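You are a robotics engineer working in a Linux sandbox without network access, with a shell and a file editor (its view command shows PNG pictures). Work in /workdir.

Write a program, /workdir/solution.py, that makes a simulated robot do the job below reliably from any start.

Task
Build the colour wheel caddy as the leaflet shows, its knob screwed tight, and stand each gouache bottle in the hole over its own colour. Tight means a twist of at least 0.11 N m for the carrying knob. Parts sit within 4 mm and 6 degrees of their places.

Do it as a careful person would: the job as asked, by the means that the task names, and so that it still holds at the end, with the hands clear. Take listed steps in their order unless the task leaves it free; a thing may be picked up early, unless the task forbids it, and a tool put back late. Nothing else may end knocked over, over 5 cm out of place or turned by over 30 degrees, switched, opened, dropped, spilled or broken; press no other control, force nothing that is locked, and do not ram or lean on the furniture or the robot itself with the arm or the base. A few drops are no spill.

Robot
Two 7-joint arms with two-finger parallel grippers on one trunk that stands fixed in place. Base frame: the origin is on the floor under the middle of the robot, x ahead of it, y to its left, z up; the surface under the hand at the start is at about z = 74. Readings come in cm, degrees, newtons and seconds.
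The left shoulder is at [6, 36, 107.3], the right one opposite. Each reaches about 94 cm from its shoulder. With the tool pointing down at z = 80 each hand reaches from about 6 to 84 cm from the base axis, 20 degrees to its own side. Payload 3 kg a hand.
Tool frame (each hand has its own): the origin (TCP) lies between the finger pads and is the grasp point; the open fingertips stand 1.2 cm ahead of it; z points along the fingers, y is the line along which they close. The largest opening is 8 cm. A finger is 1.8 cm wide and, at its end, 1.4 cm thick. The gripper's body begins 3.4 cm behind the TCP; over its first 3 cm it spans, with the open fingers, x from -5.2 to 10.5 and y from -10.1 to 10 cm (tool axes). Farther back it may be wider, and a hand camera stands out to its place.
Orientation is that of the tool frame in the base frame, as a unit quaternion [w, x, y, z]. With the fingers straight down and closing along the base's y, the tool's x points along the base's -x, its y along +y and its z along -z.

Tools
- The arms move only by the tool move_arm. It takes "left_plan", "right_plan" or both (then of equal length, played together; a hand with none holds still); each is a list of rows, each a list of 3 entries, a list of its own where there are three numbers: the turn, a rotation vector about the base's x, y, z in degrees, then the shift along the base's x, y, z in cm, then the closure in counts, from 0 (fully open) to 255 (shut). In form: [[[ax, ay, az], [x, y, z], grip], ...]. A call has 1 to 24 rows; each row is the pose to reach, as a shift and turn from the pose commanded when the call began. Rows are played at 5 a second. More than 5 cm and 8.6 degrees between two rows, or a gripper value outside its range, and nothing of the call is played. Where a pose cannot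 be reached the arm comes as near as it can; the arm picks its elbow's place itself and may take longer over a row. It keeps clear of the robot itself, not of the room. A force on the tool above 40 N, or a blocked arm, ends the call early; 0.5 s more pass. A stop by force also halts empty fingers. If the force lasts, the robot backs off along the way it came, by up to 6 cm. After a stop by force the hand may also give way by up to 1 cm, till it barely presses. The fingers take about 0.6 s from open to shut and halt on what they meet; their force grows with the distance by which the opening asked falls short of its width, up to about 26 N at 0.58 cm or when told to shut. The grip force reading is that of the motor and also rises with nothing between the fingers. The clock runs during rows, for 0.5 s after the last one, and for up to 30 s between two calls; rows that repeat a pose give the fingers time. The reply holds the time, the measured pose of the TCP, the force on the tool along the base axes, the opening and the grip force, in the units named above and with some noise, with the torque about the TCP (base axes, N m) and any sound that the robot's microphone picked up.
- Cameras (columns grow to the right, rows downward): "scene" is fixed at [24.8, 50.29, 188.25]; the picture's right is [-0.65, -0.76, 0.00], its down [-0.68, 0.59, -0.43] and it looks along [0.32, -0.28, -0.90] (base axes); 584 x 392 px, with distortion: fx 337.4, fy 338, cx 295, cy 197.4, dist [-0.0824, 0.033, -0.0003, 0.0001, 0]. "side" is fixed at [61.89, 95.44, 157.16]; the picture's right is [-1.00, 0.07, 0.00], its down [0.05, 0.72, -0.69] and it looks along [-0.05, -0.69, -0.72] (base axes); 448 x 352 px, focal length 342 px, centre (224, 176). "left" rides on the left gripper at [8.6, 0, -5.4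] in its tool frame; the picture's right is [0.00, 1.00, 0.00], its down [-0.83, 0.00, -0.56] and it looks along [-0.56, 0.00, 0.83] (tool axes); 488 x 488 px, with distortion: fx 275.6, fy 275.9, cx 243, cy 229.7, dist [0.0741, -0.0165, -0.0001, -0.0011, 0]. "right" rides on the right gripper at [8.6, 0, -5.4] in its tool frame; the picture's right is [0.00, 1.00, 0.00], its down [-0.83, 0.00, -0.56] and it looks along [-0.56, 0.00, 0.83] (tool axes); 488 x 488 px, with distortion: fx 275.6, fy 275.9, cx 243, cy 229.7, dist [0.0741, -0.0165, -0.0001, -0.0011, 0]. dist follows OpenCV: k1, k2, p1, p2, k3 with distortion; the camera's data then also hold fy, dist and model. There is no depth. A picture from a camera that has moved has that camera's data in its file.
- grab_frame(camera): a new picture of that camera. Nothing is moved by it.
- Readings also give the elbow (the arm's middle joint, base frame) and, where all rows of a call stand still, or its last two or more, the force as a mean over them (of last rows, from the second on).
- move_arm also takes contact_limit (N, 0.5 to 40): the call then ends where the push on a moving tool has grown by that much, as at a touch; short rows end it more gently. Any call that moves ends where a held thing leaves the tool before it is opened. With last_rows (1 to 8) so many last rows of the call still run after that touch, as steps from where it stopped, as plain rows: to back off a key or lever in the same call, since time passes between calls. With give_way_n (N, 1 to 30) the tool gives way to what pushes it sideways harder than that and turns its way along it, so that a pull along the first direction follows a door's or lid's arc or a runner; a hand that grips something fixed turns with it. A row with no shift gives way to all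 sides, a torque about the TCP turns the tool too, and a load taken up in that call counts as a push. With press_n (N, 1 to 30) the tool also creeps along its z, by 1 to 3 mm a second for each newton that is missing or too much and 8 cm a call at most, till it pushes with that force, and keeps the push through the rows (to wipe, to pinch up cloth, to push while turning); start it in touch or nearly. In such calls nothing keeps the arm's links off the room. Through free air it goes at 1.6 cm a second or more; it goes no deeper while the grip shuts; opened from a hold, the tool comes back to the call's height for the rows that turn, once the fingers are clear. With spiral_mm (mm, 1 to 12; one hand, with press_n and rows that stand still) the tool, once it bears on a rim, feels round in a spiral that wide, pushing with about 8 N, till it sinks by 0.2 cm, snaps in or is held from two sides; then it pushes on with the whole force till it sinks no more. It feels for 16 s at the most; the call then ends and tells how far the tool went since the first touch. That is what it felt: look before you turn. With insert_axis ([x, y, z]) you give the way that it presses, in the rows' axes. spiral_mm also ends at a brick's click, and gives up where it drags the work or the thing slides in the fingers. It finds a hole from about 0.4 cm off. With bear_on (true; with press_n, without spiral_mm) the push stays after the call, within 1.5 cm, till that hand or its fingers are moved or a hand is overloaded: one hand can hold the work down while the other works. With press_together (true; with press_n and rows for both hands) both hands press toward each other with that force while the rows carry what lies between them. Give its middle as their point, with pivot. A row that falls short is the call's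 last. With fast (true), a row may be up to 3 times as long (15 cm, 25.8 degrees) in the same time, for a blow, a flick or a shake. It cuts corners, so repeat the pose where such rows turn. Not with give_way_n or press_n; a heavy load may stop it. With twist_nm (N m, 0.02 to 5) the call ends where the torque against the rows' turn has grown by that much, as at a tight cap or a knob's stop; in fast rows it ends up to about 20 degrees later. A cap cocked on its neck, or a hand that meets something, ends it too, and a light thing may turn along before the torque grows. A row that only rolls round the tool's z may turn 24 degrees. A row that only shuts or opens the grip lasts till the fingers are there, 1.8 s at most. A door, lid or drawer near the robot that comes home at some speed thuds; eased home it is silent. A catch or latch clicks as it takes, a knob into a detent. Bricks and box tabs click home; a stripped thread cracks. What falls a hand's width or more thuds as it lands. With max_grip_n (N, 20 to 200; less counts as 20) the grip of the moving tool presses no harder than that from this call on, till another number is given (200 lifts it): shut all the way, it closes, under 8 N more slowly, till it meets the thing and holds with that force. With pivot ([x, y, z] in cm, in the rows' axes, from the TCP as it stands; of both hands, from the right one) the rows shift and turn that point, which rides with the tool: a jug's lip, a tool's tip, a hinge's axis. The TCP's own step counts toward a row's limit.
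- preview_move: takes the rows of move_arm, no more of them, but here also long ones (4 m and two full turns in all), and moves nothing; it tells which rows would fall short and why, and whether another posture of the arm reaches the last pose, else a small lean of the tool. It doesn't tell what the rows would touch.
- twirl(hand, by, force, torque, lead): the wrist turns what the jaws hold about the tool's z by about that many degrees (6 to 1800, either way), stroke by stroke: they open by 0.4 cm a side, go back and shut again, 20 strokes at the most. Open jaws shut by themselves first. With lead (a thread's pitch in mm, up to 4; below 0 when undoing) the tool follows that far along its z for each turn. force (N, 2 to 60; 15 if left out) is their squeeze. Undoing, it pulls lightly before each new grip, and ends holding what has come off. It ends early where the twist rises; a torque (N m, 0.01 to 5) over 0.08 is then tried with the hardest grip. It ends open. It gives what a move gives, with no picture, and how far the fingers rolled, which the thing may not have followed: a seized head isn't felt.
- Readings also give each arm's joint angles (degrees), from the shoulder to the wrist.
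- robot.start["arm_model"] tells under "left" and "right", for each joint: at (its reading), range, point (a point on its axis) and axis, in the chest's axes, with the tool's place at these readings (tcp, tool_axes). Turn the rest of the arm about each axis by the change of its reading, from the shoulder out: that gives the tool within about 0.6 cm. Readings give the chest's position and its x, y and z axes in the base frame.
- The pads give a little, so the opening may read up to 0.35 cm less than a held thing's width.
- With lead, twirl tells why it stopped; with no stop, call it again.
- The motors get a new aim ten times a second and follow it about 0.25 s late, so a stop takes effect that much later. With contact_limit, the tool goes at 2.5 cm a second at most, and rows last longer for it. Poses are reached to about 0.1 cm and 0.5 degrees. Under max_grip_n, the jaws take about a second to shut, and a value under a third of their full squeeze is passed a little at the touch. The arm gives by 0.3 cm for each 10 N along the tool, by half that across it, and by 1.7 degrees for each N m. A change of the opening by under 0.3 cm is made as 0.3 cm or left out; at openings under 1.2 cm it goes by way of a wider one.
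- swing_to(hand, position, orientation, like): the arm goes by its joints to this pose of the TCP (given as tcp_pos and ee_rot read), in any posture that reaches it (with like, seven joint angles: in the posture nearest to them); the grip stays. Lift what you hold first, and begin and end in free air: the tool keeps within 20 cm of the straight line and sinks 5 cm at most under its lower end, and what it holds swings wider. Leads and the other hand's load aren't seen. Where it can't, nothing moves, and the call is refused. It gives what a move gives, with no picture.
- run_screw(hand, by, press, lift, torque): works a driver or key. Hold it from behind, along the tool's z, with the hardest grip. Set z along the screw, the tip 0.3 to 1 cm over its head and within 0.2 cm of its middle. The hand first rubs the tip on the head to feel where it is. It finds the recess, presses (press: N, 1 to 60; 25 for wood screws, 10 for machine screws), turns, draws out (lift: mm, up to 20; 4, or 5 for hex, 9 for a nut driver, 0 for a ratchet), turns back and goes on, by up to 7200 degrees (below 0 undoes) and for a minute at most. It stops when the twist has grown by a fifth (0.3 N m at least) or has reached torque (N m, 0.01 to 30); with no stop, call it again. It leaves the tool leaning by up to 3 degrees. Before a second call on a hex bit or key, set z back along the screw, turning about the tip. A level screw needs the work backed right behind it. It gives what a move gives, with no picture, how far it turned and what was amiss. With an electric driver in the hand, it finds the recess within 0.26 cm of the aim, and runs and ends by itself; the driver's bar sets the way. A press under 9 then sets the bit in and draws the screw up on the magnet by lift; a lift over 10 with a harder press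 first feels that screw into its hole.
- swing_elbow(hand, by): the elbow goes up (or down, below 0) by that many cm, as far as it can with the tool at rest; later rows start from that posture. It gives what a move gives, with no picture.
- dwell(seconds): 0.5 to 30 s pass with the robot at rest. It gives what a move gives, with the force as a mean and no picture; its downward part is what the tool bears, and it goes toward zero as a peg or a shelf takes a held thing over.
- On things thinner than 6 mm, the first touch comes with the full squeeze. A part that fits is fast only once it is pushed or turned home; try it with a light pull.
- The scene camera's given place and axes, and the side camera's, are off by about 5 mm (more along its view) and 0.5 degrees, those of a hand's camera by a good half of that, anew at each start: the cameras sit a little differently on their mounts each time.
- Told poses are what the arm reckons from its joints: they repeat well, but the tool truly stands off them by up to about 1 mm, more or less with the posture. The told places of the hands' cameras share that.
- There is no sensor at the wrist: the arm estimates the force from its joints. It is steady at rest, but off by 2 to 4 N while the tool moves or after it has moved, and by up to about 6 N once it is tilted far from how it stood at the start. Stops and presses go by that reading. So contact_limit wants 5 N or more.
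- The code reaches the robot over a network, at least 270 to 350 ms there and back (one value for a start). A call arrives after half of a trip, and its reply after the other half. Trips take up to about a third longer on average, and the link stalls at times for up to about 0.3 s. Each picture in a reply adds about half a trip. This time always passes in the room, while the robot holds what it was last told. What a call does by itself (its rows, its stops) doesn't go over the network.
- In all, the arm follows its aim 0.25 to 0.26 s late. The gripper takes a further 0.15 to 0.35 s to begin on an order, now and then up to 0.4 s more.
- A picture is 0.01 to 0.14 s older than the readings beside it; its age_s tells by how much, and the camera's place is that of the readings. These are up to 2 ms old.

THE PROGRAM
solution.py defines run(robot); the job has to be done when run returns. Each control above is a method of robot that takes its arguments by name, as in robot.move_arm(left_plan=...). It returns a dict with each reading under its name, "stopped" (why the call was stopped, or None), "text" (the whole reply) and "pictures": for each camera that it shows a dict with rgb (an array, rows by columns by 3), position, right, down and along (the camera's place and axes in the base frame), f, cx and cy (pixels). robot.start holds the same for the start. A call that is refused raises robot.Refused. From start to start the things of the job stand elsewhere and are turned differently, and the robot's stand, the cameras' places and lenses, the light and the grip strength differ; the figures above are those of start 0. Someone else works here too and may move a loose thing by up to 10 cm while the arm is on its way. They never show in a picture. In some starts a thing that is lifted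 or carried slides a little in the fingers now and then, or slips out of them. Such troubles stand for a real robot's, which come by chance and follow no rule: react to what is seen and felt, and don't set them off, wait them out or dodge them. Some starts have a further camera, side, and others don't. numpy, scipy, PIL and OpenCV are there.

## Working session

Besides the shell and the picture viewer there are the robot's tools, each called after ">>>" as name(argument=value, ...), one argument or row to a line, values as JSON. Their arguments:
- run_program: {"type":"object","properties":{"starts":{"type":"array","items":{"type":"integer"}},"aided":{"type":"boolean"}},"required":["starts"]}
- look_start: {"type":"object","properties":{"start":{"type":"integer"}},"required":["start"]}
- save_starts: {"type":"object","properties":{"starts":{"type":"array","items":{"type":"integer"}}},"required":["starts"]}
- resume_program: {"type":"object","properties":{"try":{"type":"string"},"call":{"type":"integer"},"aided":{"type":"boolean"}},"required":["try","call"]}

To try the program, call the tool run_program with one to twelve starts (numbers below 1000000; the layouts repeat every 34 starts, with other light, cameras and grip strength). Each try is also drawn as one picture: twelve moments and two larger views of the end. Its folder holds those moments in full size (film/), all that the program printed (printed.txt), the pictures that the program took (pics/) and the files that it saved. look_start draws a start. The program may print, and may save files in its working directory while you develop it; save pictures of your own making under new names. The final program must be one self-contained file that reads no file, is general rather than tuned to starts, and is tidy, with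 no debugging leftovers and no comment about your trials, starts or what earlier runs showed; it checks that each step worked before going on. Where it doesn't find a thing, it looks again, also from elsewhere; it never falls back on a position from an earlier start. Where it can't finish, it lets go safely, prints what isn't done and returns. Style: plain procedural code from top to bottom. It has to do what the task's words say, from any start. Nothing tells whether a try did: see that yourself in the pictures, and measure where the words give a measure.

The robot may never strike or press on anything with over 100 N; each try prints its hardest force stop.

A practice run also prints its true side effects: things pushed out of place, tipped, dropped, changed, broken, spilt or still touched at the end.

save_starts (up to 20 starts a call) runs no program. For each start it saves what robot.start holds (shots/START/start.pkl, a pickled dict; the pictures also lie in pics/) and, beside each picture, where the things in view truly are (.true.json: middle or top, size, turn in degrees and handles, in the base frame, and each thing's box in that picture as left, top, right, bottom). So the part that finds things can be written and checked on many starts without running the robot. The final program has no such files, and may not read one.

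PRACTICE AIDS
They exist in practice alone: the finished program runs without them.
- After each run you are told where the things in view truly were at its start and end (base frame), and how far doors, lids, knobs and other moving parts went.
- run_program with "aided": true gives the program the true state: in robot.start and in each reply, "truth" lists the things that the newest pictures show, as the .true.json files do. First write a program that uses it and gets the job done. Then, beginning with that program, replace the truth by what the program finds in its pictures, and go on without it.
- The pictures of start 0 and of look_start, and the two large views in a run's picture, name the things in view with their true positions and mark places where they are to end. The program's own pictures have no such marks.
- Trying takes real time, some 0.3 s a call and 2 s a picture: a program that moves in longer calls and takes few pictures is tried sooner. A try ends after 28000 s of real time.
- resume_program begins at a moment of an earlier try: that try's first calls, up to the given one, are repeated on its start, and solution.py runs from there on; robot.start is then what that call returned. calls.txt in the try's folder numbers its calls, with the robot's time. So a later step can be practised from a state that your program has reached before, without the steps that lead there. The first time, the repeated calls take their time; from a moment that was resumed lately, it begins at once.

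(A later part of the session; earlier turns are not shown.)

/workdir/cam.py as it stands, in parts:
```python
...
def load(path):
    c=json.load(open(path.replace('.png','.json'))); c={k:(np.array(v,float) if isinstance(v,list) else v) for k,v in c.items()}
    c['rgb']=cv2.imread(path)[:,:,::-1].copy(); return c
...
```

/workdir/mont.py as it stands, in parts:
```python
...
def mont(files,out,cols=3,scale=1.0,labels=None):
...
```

>>> run_program(
  starts=[0,7,11,16,19,28],
  aided=true,
)

```text
start 0: the program ran to its end; ended at 71 s after 42 calls; force stops 0; side effects: none; picture: runs/008_start0/film.png
truly, at the start (base frame, cm): colour wheel base middle [62.1, 21.9, 79.4], turned 18.0 degrees; spacer pillar middle [35.8, 54.8, 76.8], turned 166.0 degrees; spacer pillar middle [41.1, 44.3, 76.8], turned -67.0 degrees; spacer pillar middle [32.6, 33.7, 76.8], turned 30.0 degrees; spacer pillar middle [44.1, 26.7, 74.8], turned 98.0 degrees; guide plate middle [66.3, 54.3, 75.7], turned -150.0 degrees; red gouache bottle middle [81.2, -5.7, 79.6], turned 145.0 degrees; orange gouache bottle middle [62.2, 5.6, 79.6], turned 154.0 degrees; yellow gouache bottle middle [65.2, -10.9, 79.6], turned 89.0 degrees; green gouache bottle middle [85.8, -18.5, 79.6], turned -27.0 degrees; teal gouache bottle middle [68.0, -28.1, 75.6], turned -175.0 degrees; blue gouache bottle middle [70.9, -0.8, 79.6], turned 101.0 degrees; purple gouache bottle middle [79.4, -11.9, 79.6], turned -36.0 degrees; pink gouache bottle middle [79.8, -26.4, 76.1], turned 15.0 degrees; carrying knob middle [59.3, -13.4, 76.2], turned 175.0 degrees; painted t-shirt middle [76.1, -34.2, 76.9], its own corners (two of the hem, then the upper outer ends) [[74.7, -26.2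, 74.2], [76.3, -33.4, 74.1], [66.9, -40.1, 74.1], [83.1, -27.8, 74.1]], the middle of its top edge [74.7, -42.8, 74.5], 21% lying open
truly, at the end (base frame, cm): colour wheel base middle [62.1, 21.9, 79.4], turned 18.0 degrees; spacer pillar middle [35.8, 54.8, 76.8], turned 166.0 degrees; spacer pillar middle [41.1, 44.3, 76.8], turned -67.0 degrees; spacer pillar middle [32.6, 33.7, 76.8], turned 30.0 degrees; spacer pillar middle [44.1, 26.7, 74.8], turned 98.0 degrees; guide plate middle [66.3, 54.3, 75.7], turned -150.0 degrees; red gouache bottle middle [81.2, -5.7, 79.6], turned 145.0 degrees; orange gouache bottle middle [62.2, 5.6, 79.6], turned 154.0 degrees; yellow gouache bottle middle [65.2, -10.9, 79.6], turned 89.0 degrees; green gouache bottle middle [85.8, -18.5, 79.6], turned -27.0 degrees; teal gouache bottle middle [68.0, -28.1, 75.6], turned -175.0 degrees; blue gouache bottle middle [70.9, -0.8, 79.6], turned 101.0 degrees; purple gouache bottle middle [79.4, -11.9, 79.6], turned -36.0 degrees; pink gouache bottle middle [79.8, -26.4, 76.1], turned 15.0 degrees; carrying knob middle [59.3, -13.4, 76.2], turned 175.0 degrees; painted t-shirt middle [76.1, -34.2, 76.9], its own corners (two of the hem, then the upper outer ends) [[74.7, -26.2, 74.2], [76.3, -33.4, 74.1], [66.9, -40.1, 74.1], [83.1, -27.8, 74.1]], the middle of its top edge [74.7, -42.8, 74.5], 21% lying open
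 5. 79. 29.] got [30. 32.  0. 78.  5. 79. 29.] dq 46.0 dt 3.0 real 1.3 None []
swing left [62.1 21.9 97. ] err [-0.02  0.    0.04] like [ 14.  12.  -0. 119.   0.  49.  -0.] got [ 14.  12.   0. 119.  -0.  49.   0.] dq 41.0 dt 2.9 real 1.3 None []
swing left [62.1 21.9 97. ] err [-0.02 -0.05  0.03] like [ 14.  12.   0. 119.   0.  49. -70.] got [ 13.  12.   2. 119.  -0.  50. -70.] dq 70.0 dt 3.5 real 1.5 None []
swing left [62.1 21.9 97. ] err [-0.02 -0.04 -0.01] like [ 14.  12.  -0. 119.   0.  49.  70.] got [ 16.  12.  -2. 119.   0.  49.  70.] dq 140.0 dt 5.0 real 2.2 None []
swing left [56.1 21.9 95. ] err [-0.03 -0.03 -0.03] like [ 16.  18.   0. 110.   1.  77.   1.] got [ 14.  18.   2. 110.   0.  77.   1.] dq 69.0 dt 3.4 real 1.5 None []
swing left [ 40  40 104] err [0.02 0.04 0.05] like [ -7. -35.  -0. 157.  -0.  58.  -7.] got [ -6. -35.  -0. 157.  -0.  58.  -7.] dq 53.0 dt 3.2 real 1.4 None []
swing right [ 42 -34 103] err [ 0.02  0.03 -0.01] like [  3. -24.  -0. 148.   1.  66.   3.] got [  4. -24.  -1. 148.   0.  66.   3.] dq 11.0 dt 1.5 real 0.9 None []
swing right [ 66 -34 103] err [-0.01  0.01  0.02] like [  2.  17.   0. 100.   0.  73.   2.] got [  3.  17.  -1. 100.   1.  73.   2.] dq 48.0 dt 3.1 real 1.3 None []
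swing right [ 78 -24 103] err [-0.04 -0.01 -0.02] like [ 9. 47.  0. 53.  2. 90.  9.] got [ 8. 46.  1. 53.  1. 90.  9.] dq 48.0 dt 3.0 real 1.2 None []
swing right [ 66 -14 103] err [-0.06 -0.01  0.02] like [19. 24.  0. 91.  3. 75. 18.] got [18. 23.  1. 91.  3. 75. 18.] dq 37.0 dt 2.9 real 1.0 None []
swing right [ 42 -12 103] err [-0.04  0.01  0.04] like [ 32. -12.  -0. 137.   6.  64.  29.] got [ 30. -12.   1. 137.   6.  64.  29.] dq 46.0 dt 3.0 real 1.2 None []
swing right [54.7 14.3 97. ] err [-0.03  0.02 -0.03] like [46. 32.  0. 88.  0. 60.  0.] got [45. 32.  1. 88. -1. 60.  0.] dq 49.0 dt 3.3 real 1.2 None []
swing right [54.7 14.3 97. ] err [-0.05  0.02 -0.02] like [46. 32.  0. 88.  0. 60. 70.] got [48. 32. -2. 88.  2. 60. 69.] dq 70.0 dt 3.4 real 1.4 None []
swing right [54.7 14.3 97. ] err [-0.05 -0.01  0.02] like [ 46.  32.   0.  88.   0.  60. -70.] got [ 45.  32.   2.  88.  -1.  60. -69.] dq 139.0 dt 5.1 real 2.1 None []
swing right [48.7 14.3 95. ] err [0.01 0.03 0.  ] like [49. 44.  0. 67.  1. 93.  3.] got [50. 44. -1. 68.  2. 93.  3.] dq 72.0 dt 3.3 real 1.3 None []
swing right [ 55 -25 110] err [ 0.02 -0.04  0.01] like [-26. -16.  49. 160.  27. -30.  -3.] got [-29. -17.  51. 160.  24. -32.   0.] dq 123.0 dt 4.8 real 2.0 None []

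start 7: the program ran to its end; ended at 70 s after 42 calls; force stops 0; side effects: none; picture: runs/008_start7/film.png
truly, at the start (base frame, cm): colour wheel base middle [64.3, 10.0, 79.2], turned -85.0 degrees; spacer pillar middle [40.2, 43.8, 76.7], turned -158.0 degrees; spacer pillar middle [58.9, 23.0, 77.3], turned -179.0 degrees; spacer pillar middle [57.3, 46.9, 77.3], turned -55.0 degrees; spacer pillar middle [42.4, 16.0, 76.7], turned 7.0 degrees; guide plate middle [66.7, 36.3, 75.6], turned -85.0 degrees; red gouache bottle middle [66.4, -24.8, 79.4], turned 128.0 degrees; orange gouache bottle middle [81.8, 7.6, 79.4], turned 77.0 degrees; yellow gouache bottle middle [68.8, -17.3, 79.4], turned 72.0 degrees; green gouache bottle middle [93.0, -23.2, 75.5], turned -82.0 degrees; teal gouache bottle middle [63.2, -8.8, 79.4], turned -85.0 degrees; blue gouache bottle middle [80.5, 2.0, 79.4], turned 174.0 degrees; purple gouache bottle middle [75.3, -34.2, 76.9], turned -161.0 degrees; pink gouache bottle middle [74.4, -12.7, 79.4], turned 69.0 degrees; carrying knob middle [51.6, -11.0, 75.9], turned -143.0 degrees; painted t-shirt middle [76.8, -43.1, 76.8], its own corners (two of the hem, then the upper outer ends) [[75.6, -35.1, 74.0], [76.7, -42.6, 74.1], [67.5, -48.8, 74.0], [83.9, -36.7, 74.0]], the middle of its top edge [75.4, -51.5, 74.4], 20% lying open
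truly, at the end (base frame, cm): colour wheel base middle [64.3, 10.0, 79.2], turned -85.0 degrees; spacer pillar middle [40.2, 43.8, 76.7], turned -158.0 degrees; spacer pillar middle [58.9, 23.0, 77.3], turned -179.0 degrees; spacer pillar middle [57.3, 46.9, 77.3], turned -55.0 degrees; spacer pillar middle [42.4, 16.0, 76.7], turned 7.0 degrees; guide plate middle [66.7, 36.3, 75.6], turned -85.0 degrees; red gouache bottle middle [66.4, -24.8, 79.4], turned 128.0 degrees; orange gouache bottle middle [81.8, 7.6, 79.4], turned 77.0 degrees; yellow gouache bottle middle [68.8, -17.3, 79.4], turned 72.0 degrees; green gouache bottle middle [93.0, -23.2, 75.5], turned -82.0 degrees; teal gouache bottle middle [63.2, -8.8, 79.4], turned -85.0 degrees; blue gouache bottle middle [80.5, 2.0, 79.4], turned 174.0 degrees; purple gouache bottle middle [75.3, -34.2, 76.9], turned -161.0 degrees; pink gouache bottle middle [74.4, -12.7, 79.4], turned 69.0 degrees; carrying knob middle [51.6, -11.0, 75.9], turned -143.0 degrees; painted t-shirt middle [76.8, -43.1, 76.8], its own corners (two of the hem, then the upper outer ends) [[75.6, -35.1, 74.0], [76.7, -42.6, 74.1], [67.5, -48.8, 74.0], [83.9, -36.7, 74.0]], the middle of its top edge [75.4, -51.5, 74.4], 20% lying open
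ke [30. 32.  0. 78.  5. 79. 29.] got [31. 32. -1. 78.  6. 79. 29.] dq 46.0 dt 3.7 real 1.5 None []
swing left [64.3 10.  97. ] err [0.02 0.   0.03] like [ 24.  21.  -0. 105.  -0.  54.   0.] got [ 25.  21.  -1. 105.   0.  54.  -0.] dq 29.0 dt 2.3 real 0.9 None []
swing left [64.3 10.  97. ] err [ 0.01 -0.04 -0.01] like [ 24.  21.   0. 105.  -0.  54. -70.] got [ 23.  21.   1. 105.  -1.  54. -69.] dq 70.0 dt 3.3 real 1.3 None []
swing left [64.3 10.  97. ] err [0.01 0.01 0.04] like [ 24.  21.   0. 105.  -0.  54.  70.] got [ 25.  21.  -1. 105.   0.  54.  70.] dq 139.0 dt 4.9 real 1.9 None []
swing left [58.3 10.  95. ] err [-0.06 -0.04 -0.02] like [26. 29.  0. 94.  1. 83.  2.] got [25. 28.  1. 94.  0. 82.  2.] dq 68.0 dt 3.3 real 1.4 None []
swing left [ 40  40 104] err [-0.06  0.05  0.01] like [ -7. -35.   0. 157.   0.  58.  -7.] got [ -6. -36.  -0. 157.  -0.  58.  -7.] dq 64.0 dt 3.6 real 1.5 None []
swing right [ 42 -34 103] err [0.02 0.01 0.  ] like [  3. -24.  -0. 148.   1.  66.   3.] got [  4. -24.  -1. 148.   0.  66.   3.] dq 11.0 dt 1.4 real 0.9 None []
swing right [ 66 -34 103] err [-0.01 -0.01 -0.04] like [  2.  17.   0. 100.   0.  73.   2.] got [  3.  17.  -1. 100.   0.  73.   2.] dq 48.0 dt 3.0 real 1.2 None []
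swing right [ 78 -24 103] err [ 0.04  0.02 -0.06] like [ 9. 47.  0. 53.  2. 91.  9.] got [ 8. 47.  1. 52.  0. 91.  9.] dq 48.0 dt 2.9 real 1.2 None []
swing right [ 66 -14 103] err [0.   0.01 0.02] like [19. 24.  0. 90.  3. 75. 18.] got [19. 24.  1. 90.  3. 75. 18.] dq 38.0 dt 2.7 real 1.0 None []
swing right [ 42 -12 103] err [ 0.03  0.   -0.02] like [ 32. -12.  -0. 137.   6.  64.  29.] got [ 31. -12.   1. 137.   6.  64.  28.] dq 47.0 dt 2.9 real 1.1 None []
swing right [61.   7.4 97. ] err [ 0.07  0.   -0.04] like [38. 32. -0. 88.  0. 60. -0.] got [38. 32.  1. 88. -1. 60.  1.] dq 49.0 dt 3.0 real 1.2 None []
swing right [61.   7.4 97. ] err [ 0.02 -0.03 -0.03] like [38. 32. -0. 88.  0. 60. 70.] got [40. 32. -1. 88.  0. 60. 70.] dq 69.0 dt 3.3 real 1.3 None []
swing right [61.   7.4 97. ] err [ 0.01  0.01 -0.02] like [ 38.  32.  -0.  88.   0.  60. -70.] got [ 37.  32.   1.  88.  -1.  60. -69.] dq 140.0 dt 4.9 real 2.0 None []
swing right [55.   7.4 95. ] err [-0.02  0.03  0.02] like [41. 43.  0. 70.  1. 92.  3.] got [41. 43. -0. 70.  1. 92.  2.] dq 72.0 dt 3.3 real 1.4 None []
swing right [ 55 -25 110] err [ 0.   -0.02  0.  ] like [-25. -16.  48. 160.  27. -30.  -3.] got [-26. -16.  48. 160.  26. -33.  -3.] dq 122.0 dt 4.5 real 1.9 None []

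start 11: the program ran to its end; ended at 72 s after 42 calls; force stops 0; side effects: none; picture: runs/008_start11/film.png
truly, at the start (base frame, cm): colour wheel base middle [64.3, 1.8, 79.4], turned -180.0 degrees; spacer pillar middle [40.5, 38.0, 76.8], turned 36.0 degrees; spacer pillar middle [47.3, 17.2, 76.8], turned 137.0 degrees; spacer pillar middle [55.9, 40.9, 74.8], turned 10.0 degrees; spacer pillar middle [44.7, 1.7, 76.8], turned 4.0 degrees; guide plate middle [70.3, 32.1, 75.7], turned 176.0 degrees; red gouache bottle middle [71.7, -47.4, 76.3], turned -9.0 degrees; orange gouache bottle middle [78.3, 9.1, 79.6], turned 69.0 degrees; yellow gouache bottle middle [63.5, -28.4, 79.6], turned -86.0 degrees; green gouache bottle middle [76.9, -40.6, 79.6], turned -95.0 degrees; teal gouache bottle middle [71.7, -35.7, 79.6], turned -127.0 degrees; blue gouache bottle middle [76.8, -22.3, 79.6], turned 124.0 degrees; purple gouache bottle middle [85.6, -32.6, 79.6], turned -149.0 degrees; pink gouache bottle middle [76.0, -27.7, 79.6], turned -8.0 degrees; carrying knob middle [47.9, -21.4, 75.6], turned 93.0 degrees; caddy project board middle [66.6, -1.7, 74.9], turned -86.0 degrees
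truly, at the end (base frame, cm): colour wheel base middle [64.3, 1.8, 79.4], turned -180.0 degrees; spacer pillar middle [40.5, 38.0, 76.8], turned 36.0 degrees; spacer pillar middle [47.3, 17.2, 76.8], turned 137.0 degrees; spacer pillar middle [55.9, 40.9, 74.8], turned 10.0 degrees; spacer pillar middle [44.7, 1.7, 76.8], turned 4.0 degrees; guide plate middle [70.3, 32.1, 75.7], turned 176.0 degrees; red gouache bottle middle [71.7, -47.4, 76.3], turned -9.0 degrees; orange gouache bottle middle [78.3, 9.1, 79.6], turned 69.0 degrees; yellow gouache bottle middle [63.5, -28.4, 79.6], turned -86.0 degrees; green gouache bottle middle [76.9, -40.6, 79.6], turned -95.0 degrees; teal gouache bottle middle [71.7, -35.7, 79.6], turned -127.0 degrees; blue gouache bottle middle [76.8, -22.3, 79.6], turned 124.0 degrees; purple gouache bottle middle [85.6, -32.6, 79.6], turned -149.0 degrees; pink gouache bottle middle [76.0, -27.7, 79.6], turned -8.0 degrees; carrying knob middle [47.9, -21.4, 75.6], turned 93.0 degrees; caddy project board middle [66.6, -1.7, 74.9], turned -86.0 degrees
.1  -0.02  0.02] like [30. 32.  0. 78.  5. 79. 29.] got [30. 32.  0. 78.  5. 79. 29.] dq 46.0 dt 3.7 real 1.7 None []
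swing left [64.3  1.8 97. ] err [-0.08 -0.01 -0.02] like [30. 28.  0. 95. -0. 57. -0.] got [30. 28.  1. 95. -0. 57.  0.] dq 29.0 dt 2.4 real 0.9 None []
swing left [64.3  1.8 97. ] err [-0.02 -0.02  0.01] like [ 30.  28.   0.  95.  -0.  57. -70.] got [ 30.  28.   1.  95.  -0.  58. -70.] dq 70.0 dt 3.4 real 1.4 None []
swing left [64.3  1.8 97. ] err [-0.07  0.   -0.01] like [30. 28.  0. 95. -0. 57. 70.] got [31. 28. -1. 95.  0. 58. 70.] dq 140.0 dt 4.9 real 2.1 None []
swing left [58.3  1.8 95. ] err [-0.02 -0.03  0.  ] like [33. 36.  0. 81.  1. 88.  2.] got [32. 36.  1. 81.  0. 88.  2.] dq 68.0 dt 3.1 real 1.4 None []
swing left [ 40  40 104] err [-0.06 -0.02 -0.03] like [ -7. -35.   0. 157.   0.  58.  -7.] got [ -6. -35.  -0. 157.  -0.  58.  -7.] dq 76.0 dt 3.9 real 1.6 None []
swing right [ 42 -34 103] err [ 0.03 -0.02  0.04] like [  3. -24.  -0. 148.   1.  66.   3.] got [  3. -24.  -0. 148.   0.  66.   3.] dq 12.0 dt 1.4 real 0.8 None []
swing right [ 66 -34 103] err [ 0.09 -0.02  0.05] like [  2.  17.   0. 100.   0.  73.   2.] got [  2.  17.  -1. 100.   0.  73.   2.] dq 48.0 dt 3.0 real 1.2 None []
swing right [ 78 -24 103] err [0.02 0.04 0.04] like [ 9. 47.  0. 53.  2. 91.  9.] got [ 8. 46.  2. 53.  0. 90.  9.] dq 48.0 dt 3.0 real 1.2 None []
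swing right [ 66 -14 103] err [ 0.02  0.05 -0.03] like [19. 24.  0. 90.  3. 75. 18.] got [18. 24.  2. 91.  2. 75. 19.] dq 38.0 dt 2.7 real 1.1 None []
swing right [ 42 -12 103] err [-0.08 -0.04  0.  ] like [ 32. -12.  -0. 137.   6.  64.  29.] got [ 31. -12.   1. 137.   6.  64.  29.] dq 46.0 dt 3.1 real 1.2 None []
swing right [64.3  1.8 97. ] err [ 0.01 -0.01  0.03] like [33. 31. -0. 89.  0. 60. -0.] got [32. 31.  1. 89. -1. 60.  0.] dq 48.0 dt 3.0 real 1.2 None []
swing right [64.3  1.8 97. ] err [-0.02  0.02  0.  ] like [33. 31. -0. 89.  0. 60. 70.] got [34. 31. -2. 89.  1. 60. 70.] dq 70.0 dt 3.3 real 1.3 None []
swing right [64.3  1.8 97. ] err [ 0.01 -0.06  0.01] like [ 33.  31.  -0.  89.   0.  60. -70.] got [ 32.  31.   2.  89.  -1.  60. -70.] dq 140.0 dt 5.0 real 2.0 None []
swing right [58.3  1.8 95. ] err [-0.01 -0.03  0.02] like [35. 41.  0. 73.  1. 91.  2.] got [35. 41.  0. 74.  1. 90.  2.] dq 72.0 dt 3.4 real 1.4 None []
swing right [ 55 -25 110] err [-0.03 -0.01 -0.02] like [-25. -16.  48. 160.  27. -30.  -3.] got [-27. -16.  50. 160.  27. -33.  -2.] dq 120.0 dt 4.5 real 1.8 None []

start 16: the program ran to its end; ended at 68 s after 42 calls; force stops 0; side effects: none; picture: runs/008_start16/film.png
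truly, at the start (base frame, cm): colour wheel base middle [77.1, -2.7, 78.2], turned -174.0 degrees; spacer pillar middle [62.6, 42.4, 75.8], turned -173.0 degrees; spacer pillar middle [64.2, 21.6, 76.4], turned 72.0 degrees; spacer pillar middle [56.5, 28.1, 75.8], turned 129.0 degrees; spacer pillar middle [57.1, 13.4, 76.4], turned 85.0 degrees; guide plate middle [77.6, 27.8, 74.8], turned -100.0 degrees; red gouache bottle middle [85.9, -24.5, 78.4], turned -156.0 degrees; orange gouache bottle middle [69.8, -19.4, 78.4], turned -63.0 degrees; yellow gouache bottle middle [80.2, -39.7, 77.9], turned 110.0 degrees; green gouache bottle middle [85.1, -29.8, 78.4], turned 65.0 degrees; teal gouache bottle middle [75.6, -25.7, 78.4], turned -119.0 degrees; blue gouache bottle middle [76.2, -19.6, 78.4], turned 24.0 degrees; purple gouache bottle middle [68.6, -32.6, 78.4], turned 83.0 degrees; pink gouache bottle middle [69.6, -26.6, 78.4], turned 134.0 degrees; carrying knob middle [56.9, -26.9, 75.3], turned -105.0 degrees; caddy project board middle [71.9, 1.3, 74.0], turned -92.0 degrees
truly, at the end (base frame, cm): colour wheel base middle [77.1, -2.7, 78.2], turned -174.0 degrees; spacer pillar middle [62.6, 42.4, 75.8], turned -173.0 degrees; spacer pillar middle [64.2, 21.6, 76.4], turned 72.0 degrees; spacer pillar middle [56.5, 28.1, 75.8], turned 129.0 degrees; spacer pillar middle [57.1, 13.4, 76.4], turned 85.0 degrees; guide plate middle [77.6, 27.8, 74.8], turned -100.0 degrees; red gouache bottle middle [85.9, -24.5, 78.4], turned -156.0 degrees; orange gouache bottle middle [69.8, -19.4, 78.4], turned -63.0 degrees; yellow gouache bottle middle [80.2, -39.7, 77.9], turned 110.0 degrees; green gouache bottle middle [85.1, -29.8, 78.4], turned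 65.0 degrees; teal gouache bottle middle [75.6, -25.7, 78.4], turned -119.0 degrees; blue gouache bottle middle [76.2, -19.6, 78.4], turned 24.0 degrees; purple gouache bottle middle [68.6, -32.6, 78.4], turned 83.0 degrees; pink gouache bottle middle [69.6, -26.6, 78.4], turned 134.0 degrees; carrying knob middle [56.9, -26.9, 75.3], turned -105.0 degrees
rr [0.01 0.02 0.02] like [30. 32.  0. 78.  5. 79. 29.] got [31. 32. -1. 78.  6. 79. 29.] dq 46.0 dt 2.9 real 1.3 None []
swing left [67.5  2.5 97. ] err [-0.05 -0.06  0.03] like [29. 32. -0. 88. -0. 60. -0.] got [28. 32.  1. 88. -1. 60.  0.] dq 29.0 dt 2.3 real 0.9 None []
swing left [67.5  2.5 97. ] err [-0.    0.06 -0.01] like [ 29.  32.  -0.  88.  -0.  60. -70.] got [ 28.  32.   0.  88.  -0.  60. -70.] dq 70.0 dt 3.2 real 1.4 None []
swing left [67.5  2.5 97. ] err [-0.01  0.01 -0.01] like [29. 32. -0. 88. -0. 60. 70.] got [30. 32. -2. 88.  1. 60. 70.] dq 140.0 dt 5.1 real 2.2 None []
swing left [61.5  2.5 95. ] err [0.03 0.02 0.03] like [31. 41.  0. 72.  1. 91.  2.] got [30. 41.  1. 72.  0. 91.  2.] dq 67.0 dt 3.1 real 1.4 None []
swing left [ 40  40 104] err [-0.07  0.02  0.04] like [ -7. -35.  -0. 157.  -0.  58.  -7.] got [ -6. -36.  -0. 157.  -0.  58.  -7.] dq 85.0 dt 4.0 real 1.8 None []
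swing right [ 42 -34 103] err [ 0.06 -0.02 -0.02] like [  3. -24.  -0. 148.   1.  66.   3.] got [  3. -24.  -0. 148.   1.  66.   3.] dq 11.0 dt 1.4 real 0.9 None []
swing right [ 66 -34 103] err [0.   0.03 0.02] like [  2.  17.   0. 100.   0.  73.   2.] got [  2.  17.  -1. 100.   1.  73.   2.] dq 48.0 dt 2.9 real 1.2 None []
swing right [ 78 -24 103] err [ 0.   -0.01  0.03] like [ 9. 47.  0. 53.  2. 91.  9.] got [ 8. 47.  2. 52.  1. 91.  9.] dq 48.0 dt 2.9 real 1.2 None []
swing right [ 66 -14 103] err [-0.05  0.02  0.03] like [19. 24.  0. 90.  3. 75. 18.] got [18. 23.  2. 91.  3. 75. 18.] dq 38.0 dt 2.6 real 1.0 None []
swing right [ 42 -12 103] err [ 0.    0.02 -0.04] like [ 32. -12.  -0. 137.   6.  64.  29.] got [ 30. -12.   2. 137.   6.  64.  28.] dq 46.0 dt 2.9 real 1.2 None []
swing right [69.4 -6.3 97. ] err [ 0.01  0.03 -0.01] like [25. 32.  0. 88.  0. 60.  0.] got [25. 32.  0. 87. -0. 61. -0.] dq 49.0 dt 3.0 real 1.2 None []
swing right [69.4 -6.3 97. ] err [-0.    0.08  0.01] like [25. 32. -0. 88.  0. 60. 70.] got [25. 32. -0. 88.  0. 60. 70.] dq 70.0 dt 3.2 real 1.3 None []
swing right [69.4 -6.3 97. ] err [-0.01  0.03 -0.01] like [ 25.  32.   0.  88.   0.  60. -70.] got [ 23.  32.   2.  88.  -1.  60. -69.] dq 140.0 dt 5.0 real 2.0 None []
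swing right [63.4 -6.3 95. ] err [-0.01  0.    0.02] like [27. 41.  0. 73.  1. 91.  2.] got [26. 41.  1. 74.  0. 90.  2.] dq 71.0 dt 3.2 real 1.4 None []
swing right [ 55 -25 110] err [ 0.   -0.13 -0.04] like [-27. -16.  50. 160.  26. -30.  -2.] got [-28. -16.  50. 161.  24. -33.  -0.] dq 120.0 dt 4.5 real 1.9 None []

start 19: the program ran to its end; ended at 65 s after 42 calls; force stops 0; side effects: none; picture: runs/008_start19/film.png
truly, at the start (base frame, cm): colour wheel base middle [65.8, 22.5, 78.6], turned 92.0 degrees; spacer pillar middle [44.4, 45.1, 76.0], turned 55.0 degrees; spacer pillar middle [51.4, 33.8, 76.6], turned -26.0 degrees; spacer pillar middle [49.5, 42.6, 76.6], turned 119.0 degrees; spacer pillar middle [60.9, 1.0, 76.6], turned -24.0 degrees; guide plate middle [68.2, 51.5, 74.9], turned 20.0 degrees; red gouache bottle middle [92.5, -19.6, 74.8], turned 93.0 degrees; orange gouache bottle middle [80.8, 15.2, 78.8], turned -43.0 degrees; yellow gouache bottle middle [91.7, -10.9, 74.8], turned 92.0 degrees; green gouache bottle middle [79.8, -31.8, 75.3], turned -85.0 degrees; teal gouache bottle middle [69.0, -7.4, 78.8], turned 113.0 degrees; blue gouache bottle middle [79.5, 2.7, 78.8], turned 5.0 degrees; purple gouache bottle middle [78.6, -6.9, 78.8], turned -89.0 degrees; pink gouache bottle middle [65.3, -20.6, 78.8], turned -23.0 degrees; carrying knob middle [44.0, -7.5, 74.8], turned -16.0 degrees; caddy project board middle [67.5, 14.9, 74.1], turned -87.0 degrees
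truly, at the end (base frame, cm): colour wheel base middle [65.8, 22.5, 78.6], turned 92.0 degrees; spacer pillar middle [44.4, 45.1, 76.0], turned 55.0 degrees; spacer pillar middle [51.4, 33.8, 76.6], turned -26.0 degrees; spacer pillar middle [49.5, 42.6, 76.6], turned 119.0 degrees; spacer pillar middle [60.9, 1.0, 76.6], turned -24.0 degrees; guide plate middle [68.2, 51.5, 74.9], turned 20.0 degrees; red gouache bottle middle [92.5, -19.6, 74.8], turned 93.0 degrees; orange gouache bottle middle [80.8, 15.2, 78.8], turned -43.0 degrees; yellow gouache bottle middle [91.7, -10.9, 74.8], turned 92.0 degrees; green gouache bottle middle [79.8, -31.8, 75.3], turned -85.0 degrees; teal gouache bottle middle [69.0, -7.4, 78.8], turned 113.0 degrees; blue gouache bottle middle [79.5, 2.7, 78.8], turned 5.0 degrees; purple gouache bottle middle [78.6, -6.9, 78.8], turned -89.0 degrees; pink gouache bottle middle [65.3, -20.6, 78.8], turned -23.0 degrees; carrying knob middle [44.0, -7.5, 74.8], turned -16.0 degrees; painted t-shirt middle [75.4, -38.7, 76.2], its own corners (two of the hem, then the upper outer ends) [[74.5, -30.7, 73.3], [75.7, -38.0, 73.3], [65.7, -44.0, 73.3], [82.8, -32.9, 73.3]], the middle of its top edge [73.4, -47.1, 73.7], 21% lying open
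. 78.  5. 79. 29.] got [30. 32.  0. 78.  5. 79. 29.] dq 46.0 dt 3.5 real 1.4 None []
swing left [65.8 22.5 97. ] err [-0.05 -0.01  0.03] like [ 13.  17.  -0. 111.   0.  52.   0.] got [ 12.  17.   0. 111.  -0.  51.   0.] dq 33.0 dt 2.5 real 1.0 None []
swing left [65.8 22.5 97. ] err [-0.03 -0.05  0.02] like [ 13.  17.   0. 111.   0.  52. -70.] got [ 11.  17.   2. 111.  -1.  52. -70.] dq 70.0 dt 3.1 real 1.3 None []
swing left [65.8 22.5 97. ] err [-0.04 -0.06  0.  ] like [ 13.  17.   0. 111.   0.  52.  70.] got [ 15.  17.  -2. 111.   1.  52.  69.] dq 140.0 dt 4.6 real 2.0 None []
swing left [59.8 22.5 95. ] err [-0.01 -0.04  0.02] like [ 14.  23.   0. 102.   1.  80.   1.] got [ 13.  23.   1. 102.   0.  80.   1.] dq 68.0 dt 3.1 real 1.2 None []
swing left [ 40  40 104] err [-0.06  0.01 -0.03] like [ -7. -35.   0. 157.  -0.  58.  -7.] got [ -6. -35.  -0. 157.  -0.  58.  -6.] dq 59.0 dt 3.2 real 1.4 None []
swing right [ 42 -34 103] err [ 0.    0.02 -0.02] like [  3. -24.  -0. 148.   1.  66.   3.] got [  4. -24.  -1. 148.   0.  66.   3.] dq 12.0 dt 1.3 real 0.6 None []
swing right [ 66 -34 103] err [ 0.06 -0.03 -0.05] like [  2.  17.   0. 100.   0.  73.   2.] got [  3.  17.  -1. 100.   1.  73.   1.] dq 48.0 dt 2.8 real 1.2 None []
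swing right [ 78 -24 103] err [ 0.03  0.02 -0.06] like [ 9. 47.  0. 53.  2. 91.  9.] got [ 8. 47.  1. 52.  1. 91.  9.] dq 48.0 dt 2.7 real 1.3 None []
swing right [ 66 -14 103] err [-0.09  0.02 -0.07] like [19. 24.  0. 90.  3. 75. 18.] got [18. 23.  1. 91.  3. 75. 18.] dq 38.0 dt 2.5 real 1.0 None []
swing right [ 42 -12 103] err [-0.01 -0.03  0.08] like [ 32. -12.  -0. 137.   6.  64.  29.] got [ 31. -12.   1. 137.   6.  64.  28.] dq 46.0 dt 2.8 real 1.1 None []
swing right [56. 13. 97.] err [-0.01  0.07  0.  ] like [44. 32. -0. 88.  0. 60. -0.] got [44. 32.  1. 88. -1. 60.  0.] dq 49.0 dt 2.8 real 1.1 None []
swing right [56. 13. 97.] err [-0.01  0.02 -0.06] like [44. 32. -0. 88.  0. 60. 70.] got [45. 32. -1. 88.  0. 60. 70.] dq 70.0 dt 3.0 real 1.2 None []
swing right [56. 13. 97.] err [ 0.01 -0.02  0.01] like [ 44.  32.  -0.  88.   0.  60. -70.] got [ 43.  32.   2.  88.  -1.  60. -69.] dq 140.0 dt 4.7 real 2.0 None []
swing right [50. 13. 95.] err [ 0.04 -0.05  0.01] like [48. 44.  0. 68.  1. 93.  3.] got [48. 44. -1. 68.  2. 93.  3.] dq 72.0 dt 3.2 real 1.3 None []
swing right [ 55 -25 110] err [-0.06 -0.04  0.01] like [-24. -15.  47. 160.  28. -30.  -4.] got [-25. -16.  47. 160.  26. -33.  -3.] dq 123.0 dt 4.3 real 2.0 None []

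start 28: the program ran to its end; ended at 71 s after 42 calls; force stops 0; side effects: none; picture: runs/008_start28/film.png
truly, at the start (base frame, cm): colour wheel base middle [65.4, -4.9, 79.1], turned -95.0 degrees; spacer pillar middle [49.7, 37.0, 76.6], turned -99.0 degrees; spacer pillar middle [61.5, 36.6, 76.6], turned -32.0 degrees; spacer pillar middle [48.2, 18.6, 76.6], turned -155.0 degrees; spacer pillar middle [44.9, -17.2, 76.6], turned -29.0 degrees; guide plate middle [76.6, 25.0, 75.5], turned -6.0 degrees; red gouache bottle middle [64.9, -37.4, 79.3], turned 26.0 degrees; orange gouache bottle middle [69.4, -24.2, 79.3], turned -165.0 degrees; yellow gouache bottle middle [72.5, -35.2, 79.3], turned 62.0 degrees; green gouache bottle middle [61.7, -50.3, 75.4], turned -5.0 degrees; teal gouache bottle middle [61.2, -18.5, 79.3], turned 30.0 degrees; blue gouache bottle middle [82.2, -10.1, 79.3], turned 148.0 degrees; purple gouache bottle middle [80.9, -34.4, 79.3], turned -128.0 degrees; pink gouache bottle middle [64.9, -50.6, 76.1], turned 178.0 degrees; carrying knob middle [50.9, -28.9, 76.0], turned -79.0 degrees; painted t-shirt middle [68.1, -59.2, 76.7], its own corners (two of the hem, then the upper outer ends) [[68.5, -51.2, 73.9], [68.5, -58.7, 73.9], [58.0, -63.2, 73.9], [76.4, -54.3, 73.9]], the middle of its top edge [65.3, -67.3, 74.3], 20% lying open
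truly, at the end (base frame, cm): colour wheel base middle [65.4, -4.9, 79.1], turned -95.0 degrees; spacer pillar middle [49.7, 37.0, 76.6], turned -99.0 degrees; spacer pillar middle [61.5, 36.6, 76.6], turned -32.0 degrees; spacer pillar middle [48.2, 18.6, 76.6], turned -155.0 degrees; spacer pillar middle [44.9, -17.2, 76.6], turned -29.0 degrees; guide plate middle [76.6, 25.0, 75.5], turned -6.0 degrees; red gouache bottle middle [64.9, -37.4, 79.3], turned 26.0 degrees; orange gouache bottle middle [69.4, -24.2, 79.3], turned -165.0 degrees; yellow gouache bottle middle [72.5, -35.2, 79.3], turned 62.0 degrees; green gouache bottle middle [61.7, -50.3, 75.4], turned -5.0 degrees; teal gouache bottle middle [61.2, -18.5, 79.3], turned 30.0 degrees; blue gouache bottle middle [82.2, -10.1, 79.3], turned 148.0 degrees; purple gouache bottle middle [80.9, -34.4, 79.3], turned -128.0 degrees; pink gouache bottle middle [64.9, -50.6, 76.1], turned 178.0 degrees; carrying knob middle [50.9, -28.9, 76.0], turned -79.0 degrees; caddy project board middle [67.4, -5.0, 74.7], turned -95.0 degrees
4   0 103] err [0.02 0.01 0.03] like [30. 32.  0. 78.  5. 79. 29.] got [30. 32.  1. 78.  5. 79. 29.] dq 46.0 dt 3.7 real 1.6 None []
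swing left [63.7 -3.7 97. ] err [-0.02 -0.01 -0.01] like [35. 32. -0. 88. -0. 60. -0.] got [34. 32.  1. 88. -1. 60.  0.] dq 29.0 dt 2.5 real 0.9 None []
swing left [63.7 -3.7 97. ] err [-0.01 -0.    0.01] like [ 35.  32.   0.  88.  -0.  60. -70.] got [ 34.  32.   1.  88.  -1.  60. -70.] dq 71.0 dt 3.2 real 1.4 None []
swing left [63.7 -3.7 97. ] err [-0.02  0.01  0.  ] like [35. 32.  0. 88. -0. 60. 70.] got [35. 32. -0. 88.  0. 60. 70.] dq 140.0 dt 4.9 real 2.2 None []
swing left [57.7 -3.7 95. ] err [-0.02 -0.    0.  ] like [37. 42.  0. 71.  1. 92.  2.] got [36. 42.  1. 71.  1. 92.  3.] dq 68.0 dt 3.1 real 1.4 None []
swing left [ 40  40 104] err [-0.06  0.01 -0.01] like [ -7. -35.  -0. 157.  -0.  58.  -7.] got [ -6. -36.  -0. 157.  -0.  58.  -7.] dq 86.0 dt 4.2 real 1.9 None []
swing right [ 42 -34 103] err [ 0.07 -0.01 -0.01] like [  3. -24.  -0. 148.   1.  66.   3.] got [  3. -24.  -0. 148.   0.  66.   3.] dq 12.0 dt 1.4 real 0.8 None []
swing right [ 66 -34 103] err [0.02 0.02 0.  ] like [  2.  17.   0. 100.   0.  73.   2.] got [  2.  17.  -1. 100.   0.  73.   2.] dq 48.0 dt 2.9 real 1.2 None []
swing right [ 78 -24 103] err [0.01 0.09 0.01] like [ 9. 47.  0. 53.  2. 91.  9.] got [ 8. 47.  2. 53.  0. 91.  9.] dq 48.0 dt 3.0 real 1.1 None []
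swing right [ 66 -14 103] err [-0.03  0.05  0.03] like [19. 24.  0. 91.  3. 75. 18.] got [18. 24.  2. 91.  3. 75. 18.] dq 38.0 dt 2.6 real 1.0 None []
swing right [ 42 -12 103] err [0.   0.   0.02] like [ 32. -12.  -0. 137.   6.  64.  29.] got [ 31. -12.   0. 137.   6.  64.  29.] dq 46.0 dt 2.9 real 1.2 None []
swing right [65.4 -4.9 97. ] err [0.05 0.06 0.01] like [28. 27. -0. 96. -0. 57. -0.] got [28. 27.  0. 96.  0. 57.  0.] dq 41.0 dt 2.8 real 1.1 None []
swing right [65.4 -4.9 97. ] err [0.04 0.03 0.05] like [28. 27. -0. 96. -0. 57. 70.] got [28. 27. -0. 96. -0. 57. 70.] dq 70.0 dt 3.2 real 1.3 None []
swing right [65.4 -4.9 97. ] err [0.   0.02 0.02] like [ 28.  27.  -0.  96.  -0.  57. -70.] got [ 26.  27.   2.  96.  -1.  57. -70.] dq 140.0 dt 4.9 real 2.0 None []
swing right [59.4 -4.9 95. ] err [-0.03  0.03  0.03] like [30. 35.  0. 83.  1. 87.  2.] got [30. 35.  0. 84.  1. 86.  2.] dq 72.0 dt 3.2 real 1.4 None []
swing right [ 55 -25 110] err [-0.06  0.01 -0.01] like [-26. -16.  49. 160.  27. -30.  -2.] got [-29. -17.  51. 161.  24. -33.   1.] dq 116.0 dt 4.4 real 1.8 None []
```

```bash
cd /workdir; ls runs/008_start0 | tr '\n' ' '; python3 - <<'E'
import pickle; from mont import *
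d=pickle.load(open('runs/008_start11/views.pkl','rb'))['V']
k=['L0','L1','L2','L3','L4','L5','R0','R1','R2','R3','R4','up','cleft1','cleft2','cright3']
mont([d[i]['rgb'][:,:,::-1].copy() for i in k],'v/a.png',5,0.78,k)
E
```

```text
calls.txt film film.png pics printed.txt solution.py views.pkl 
```

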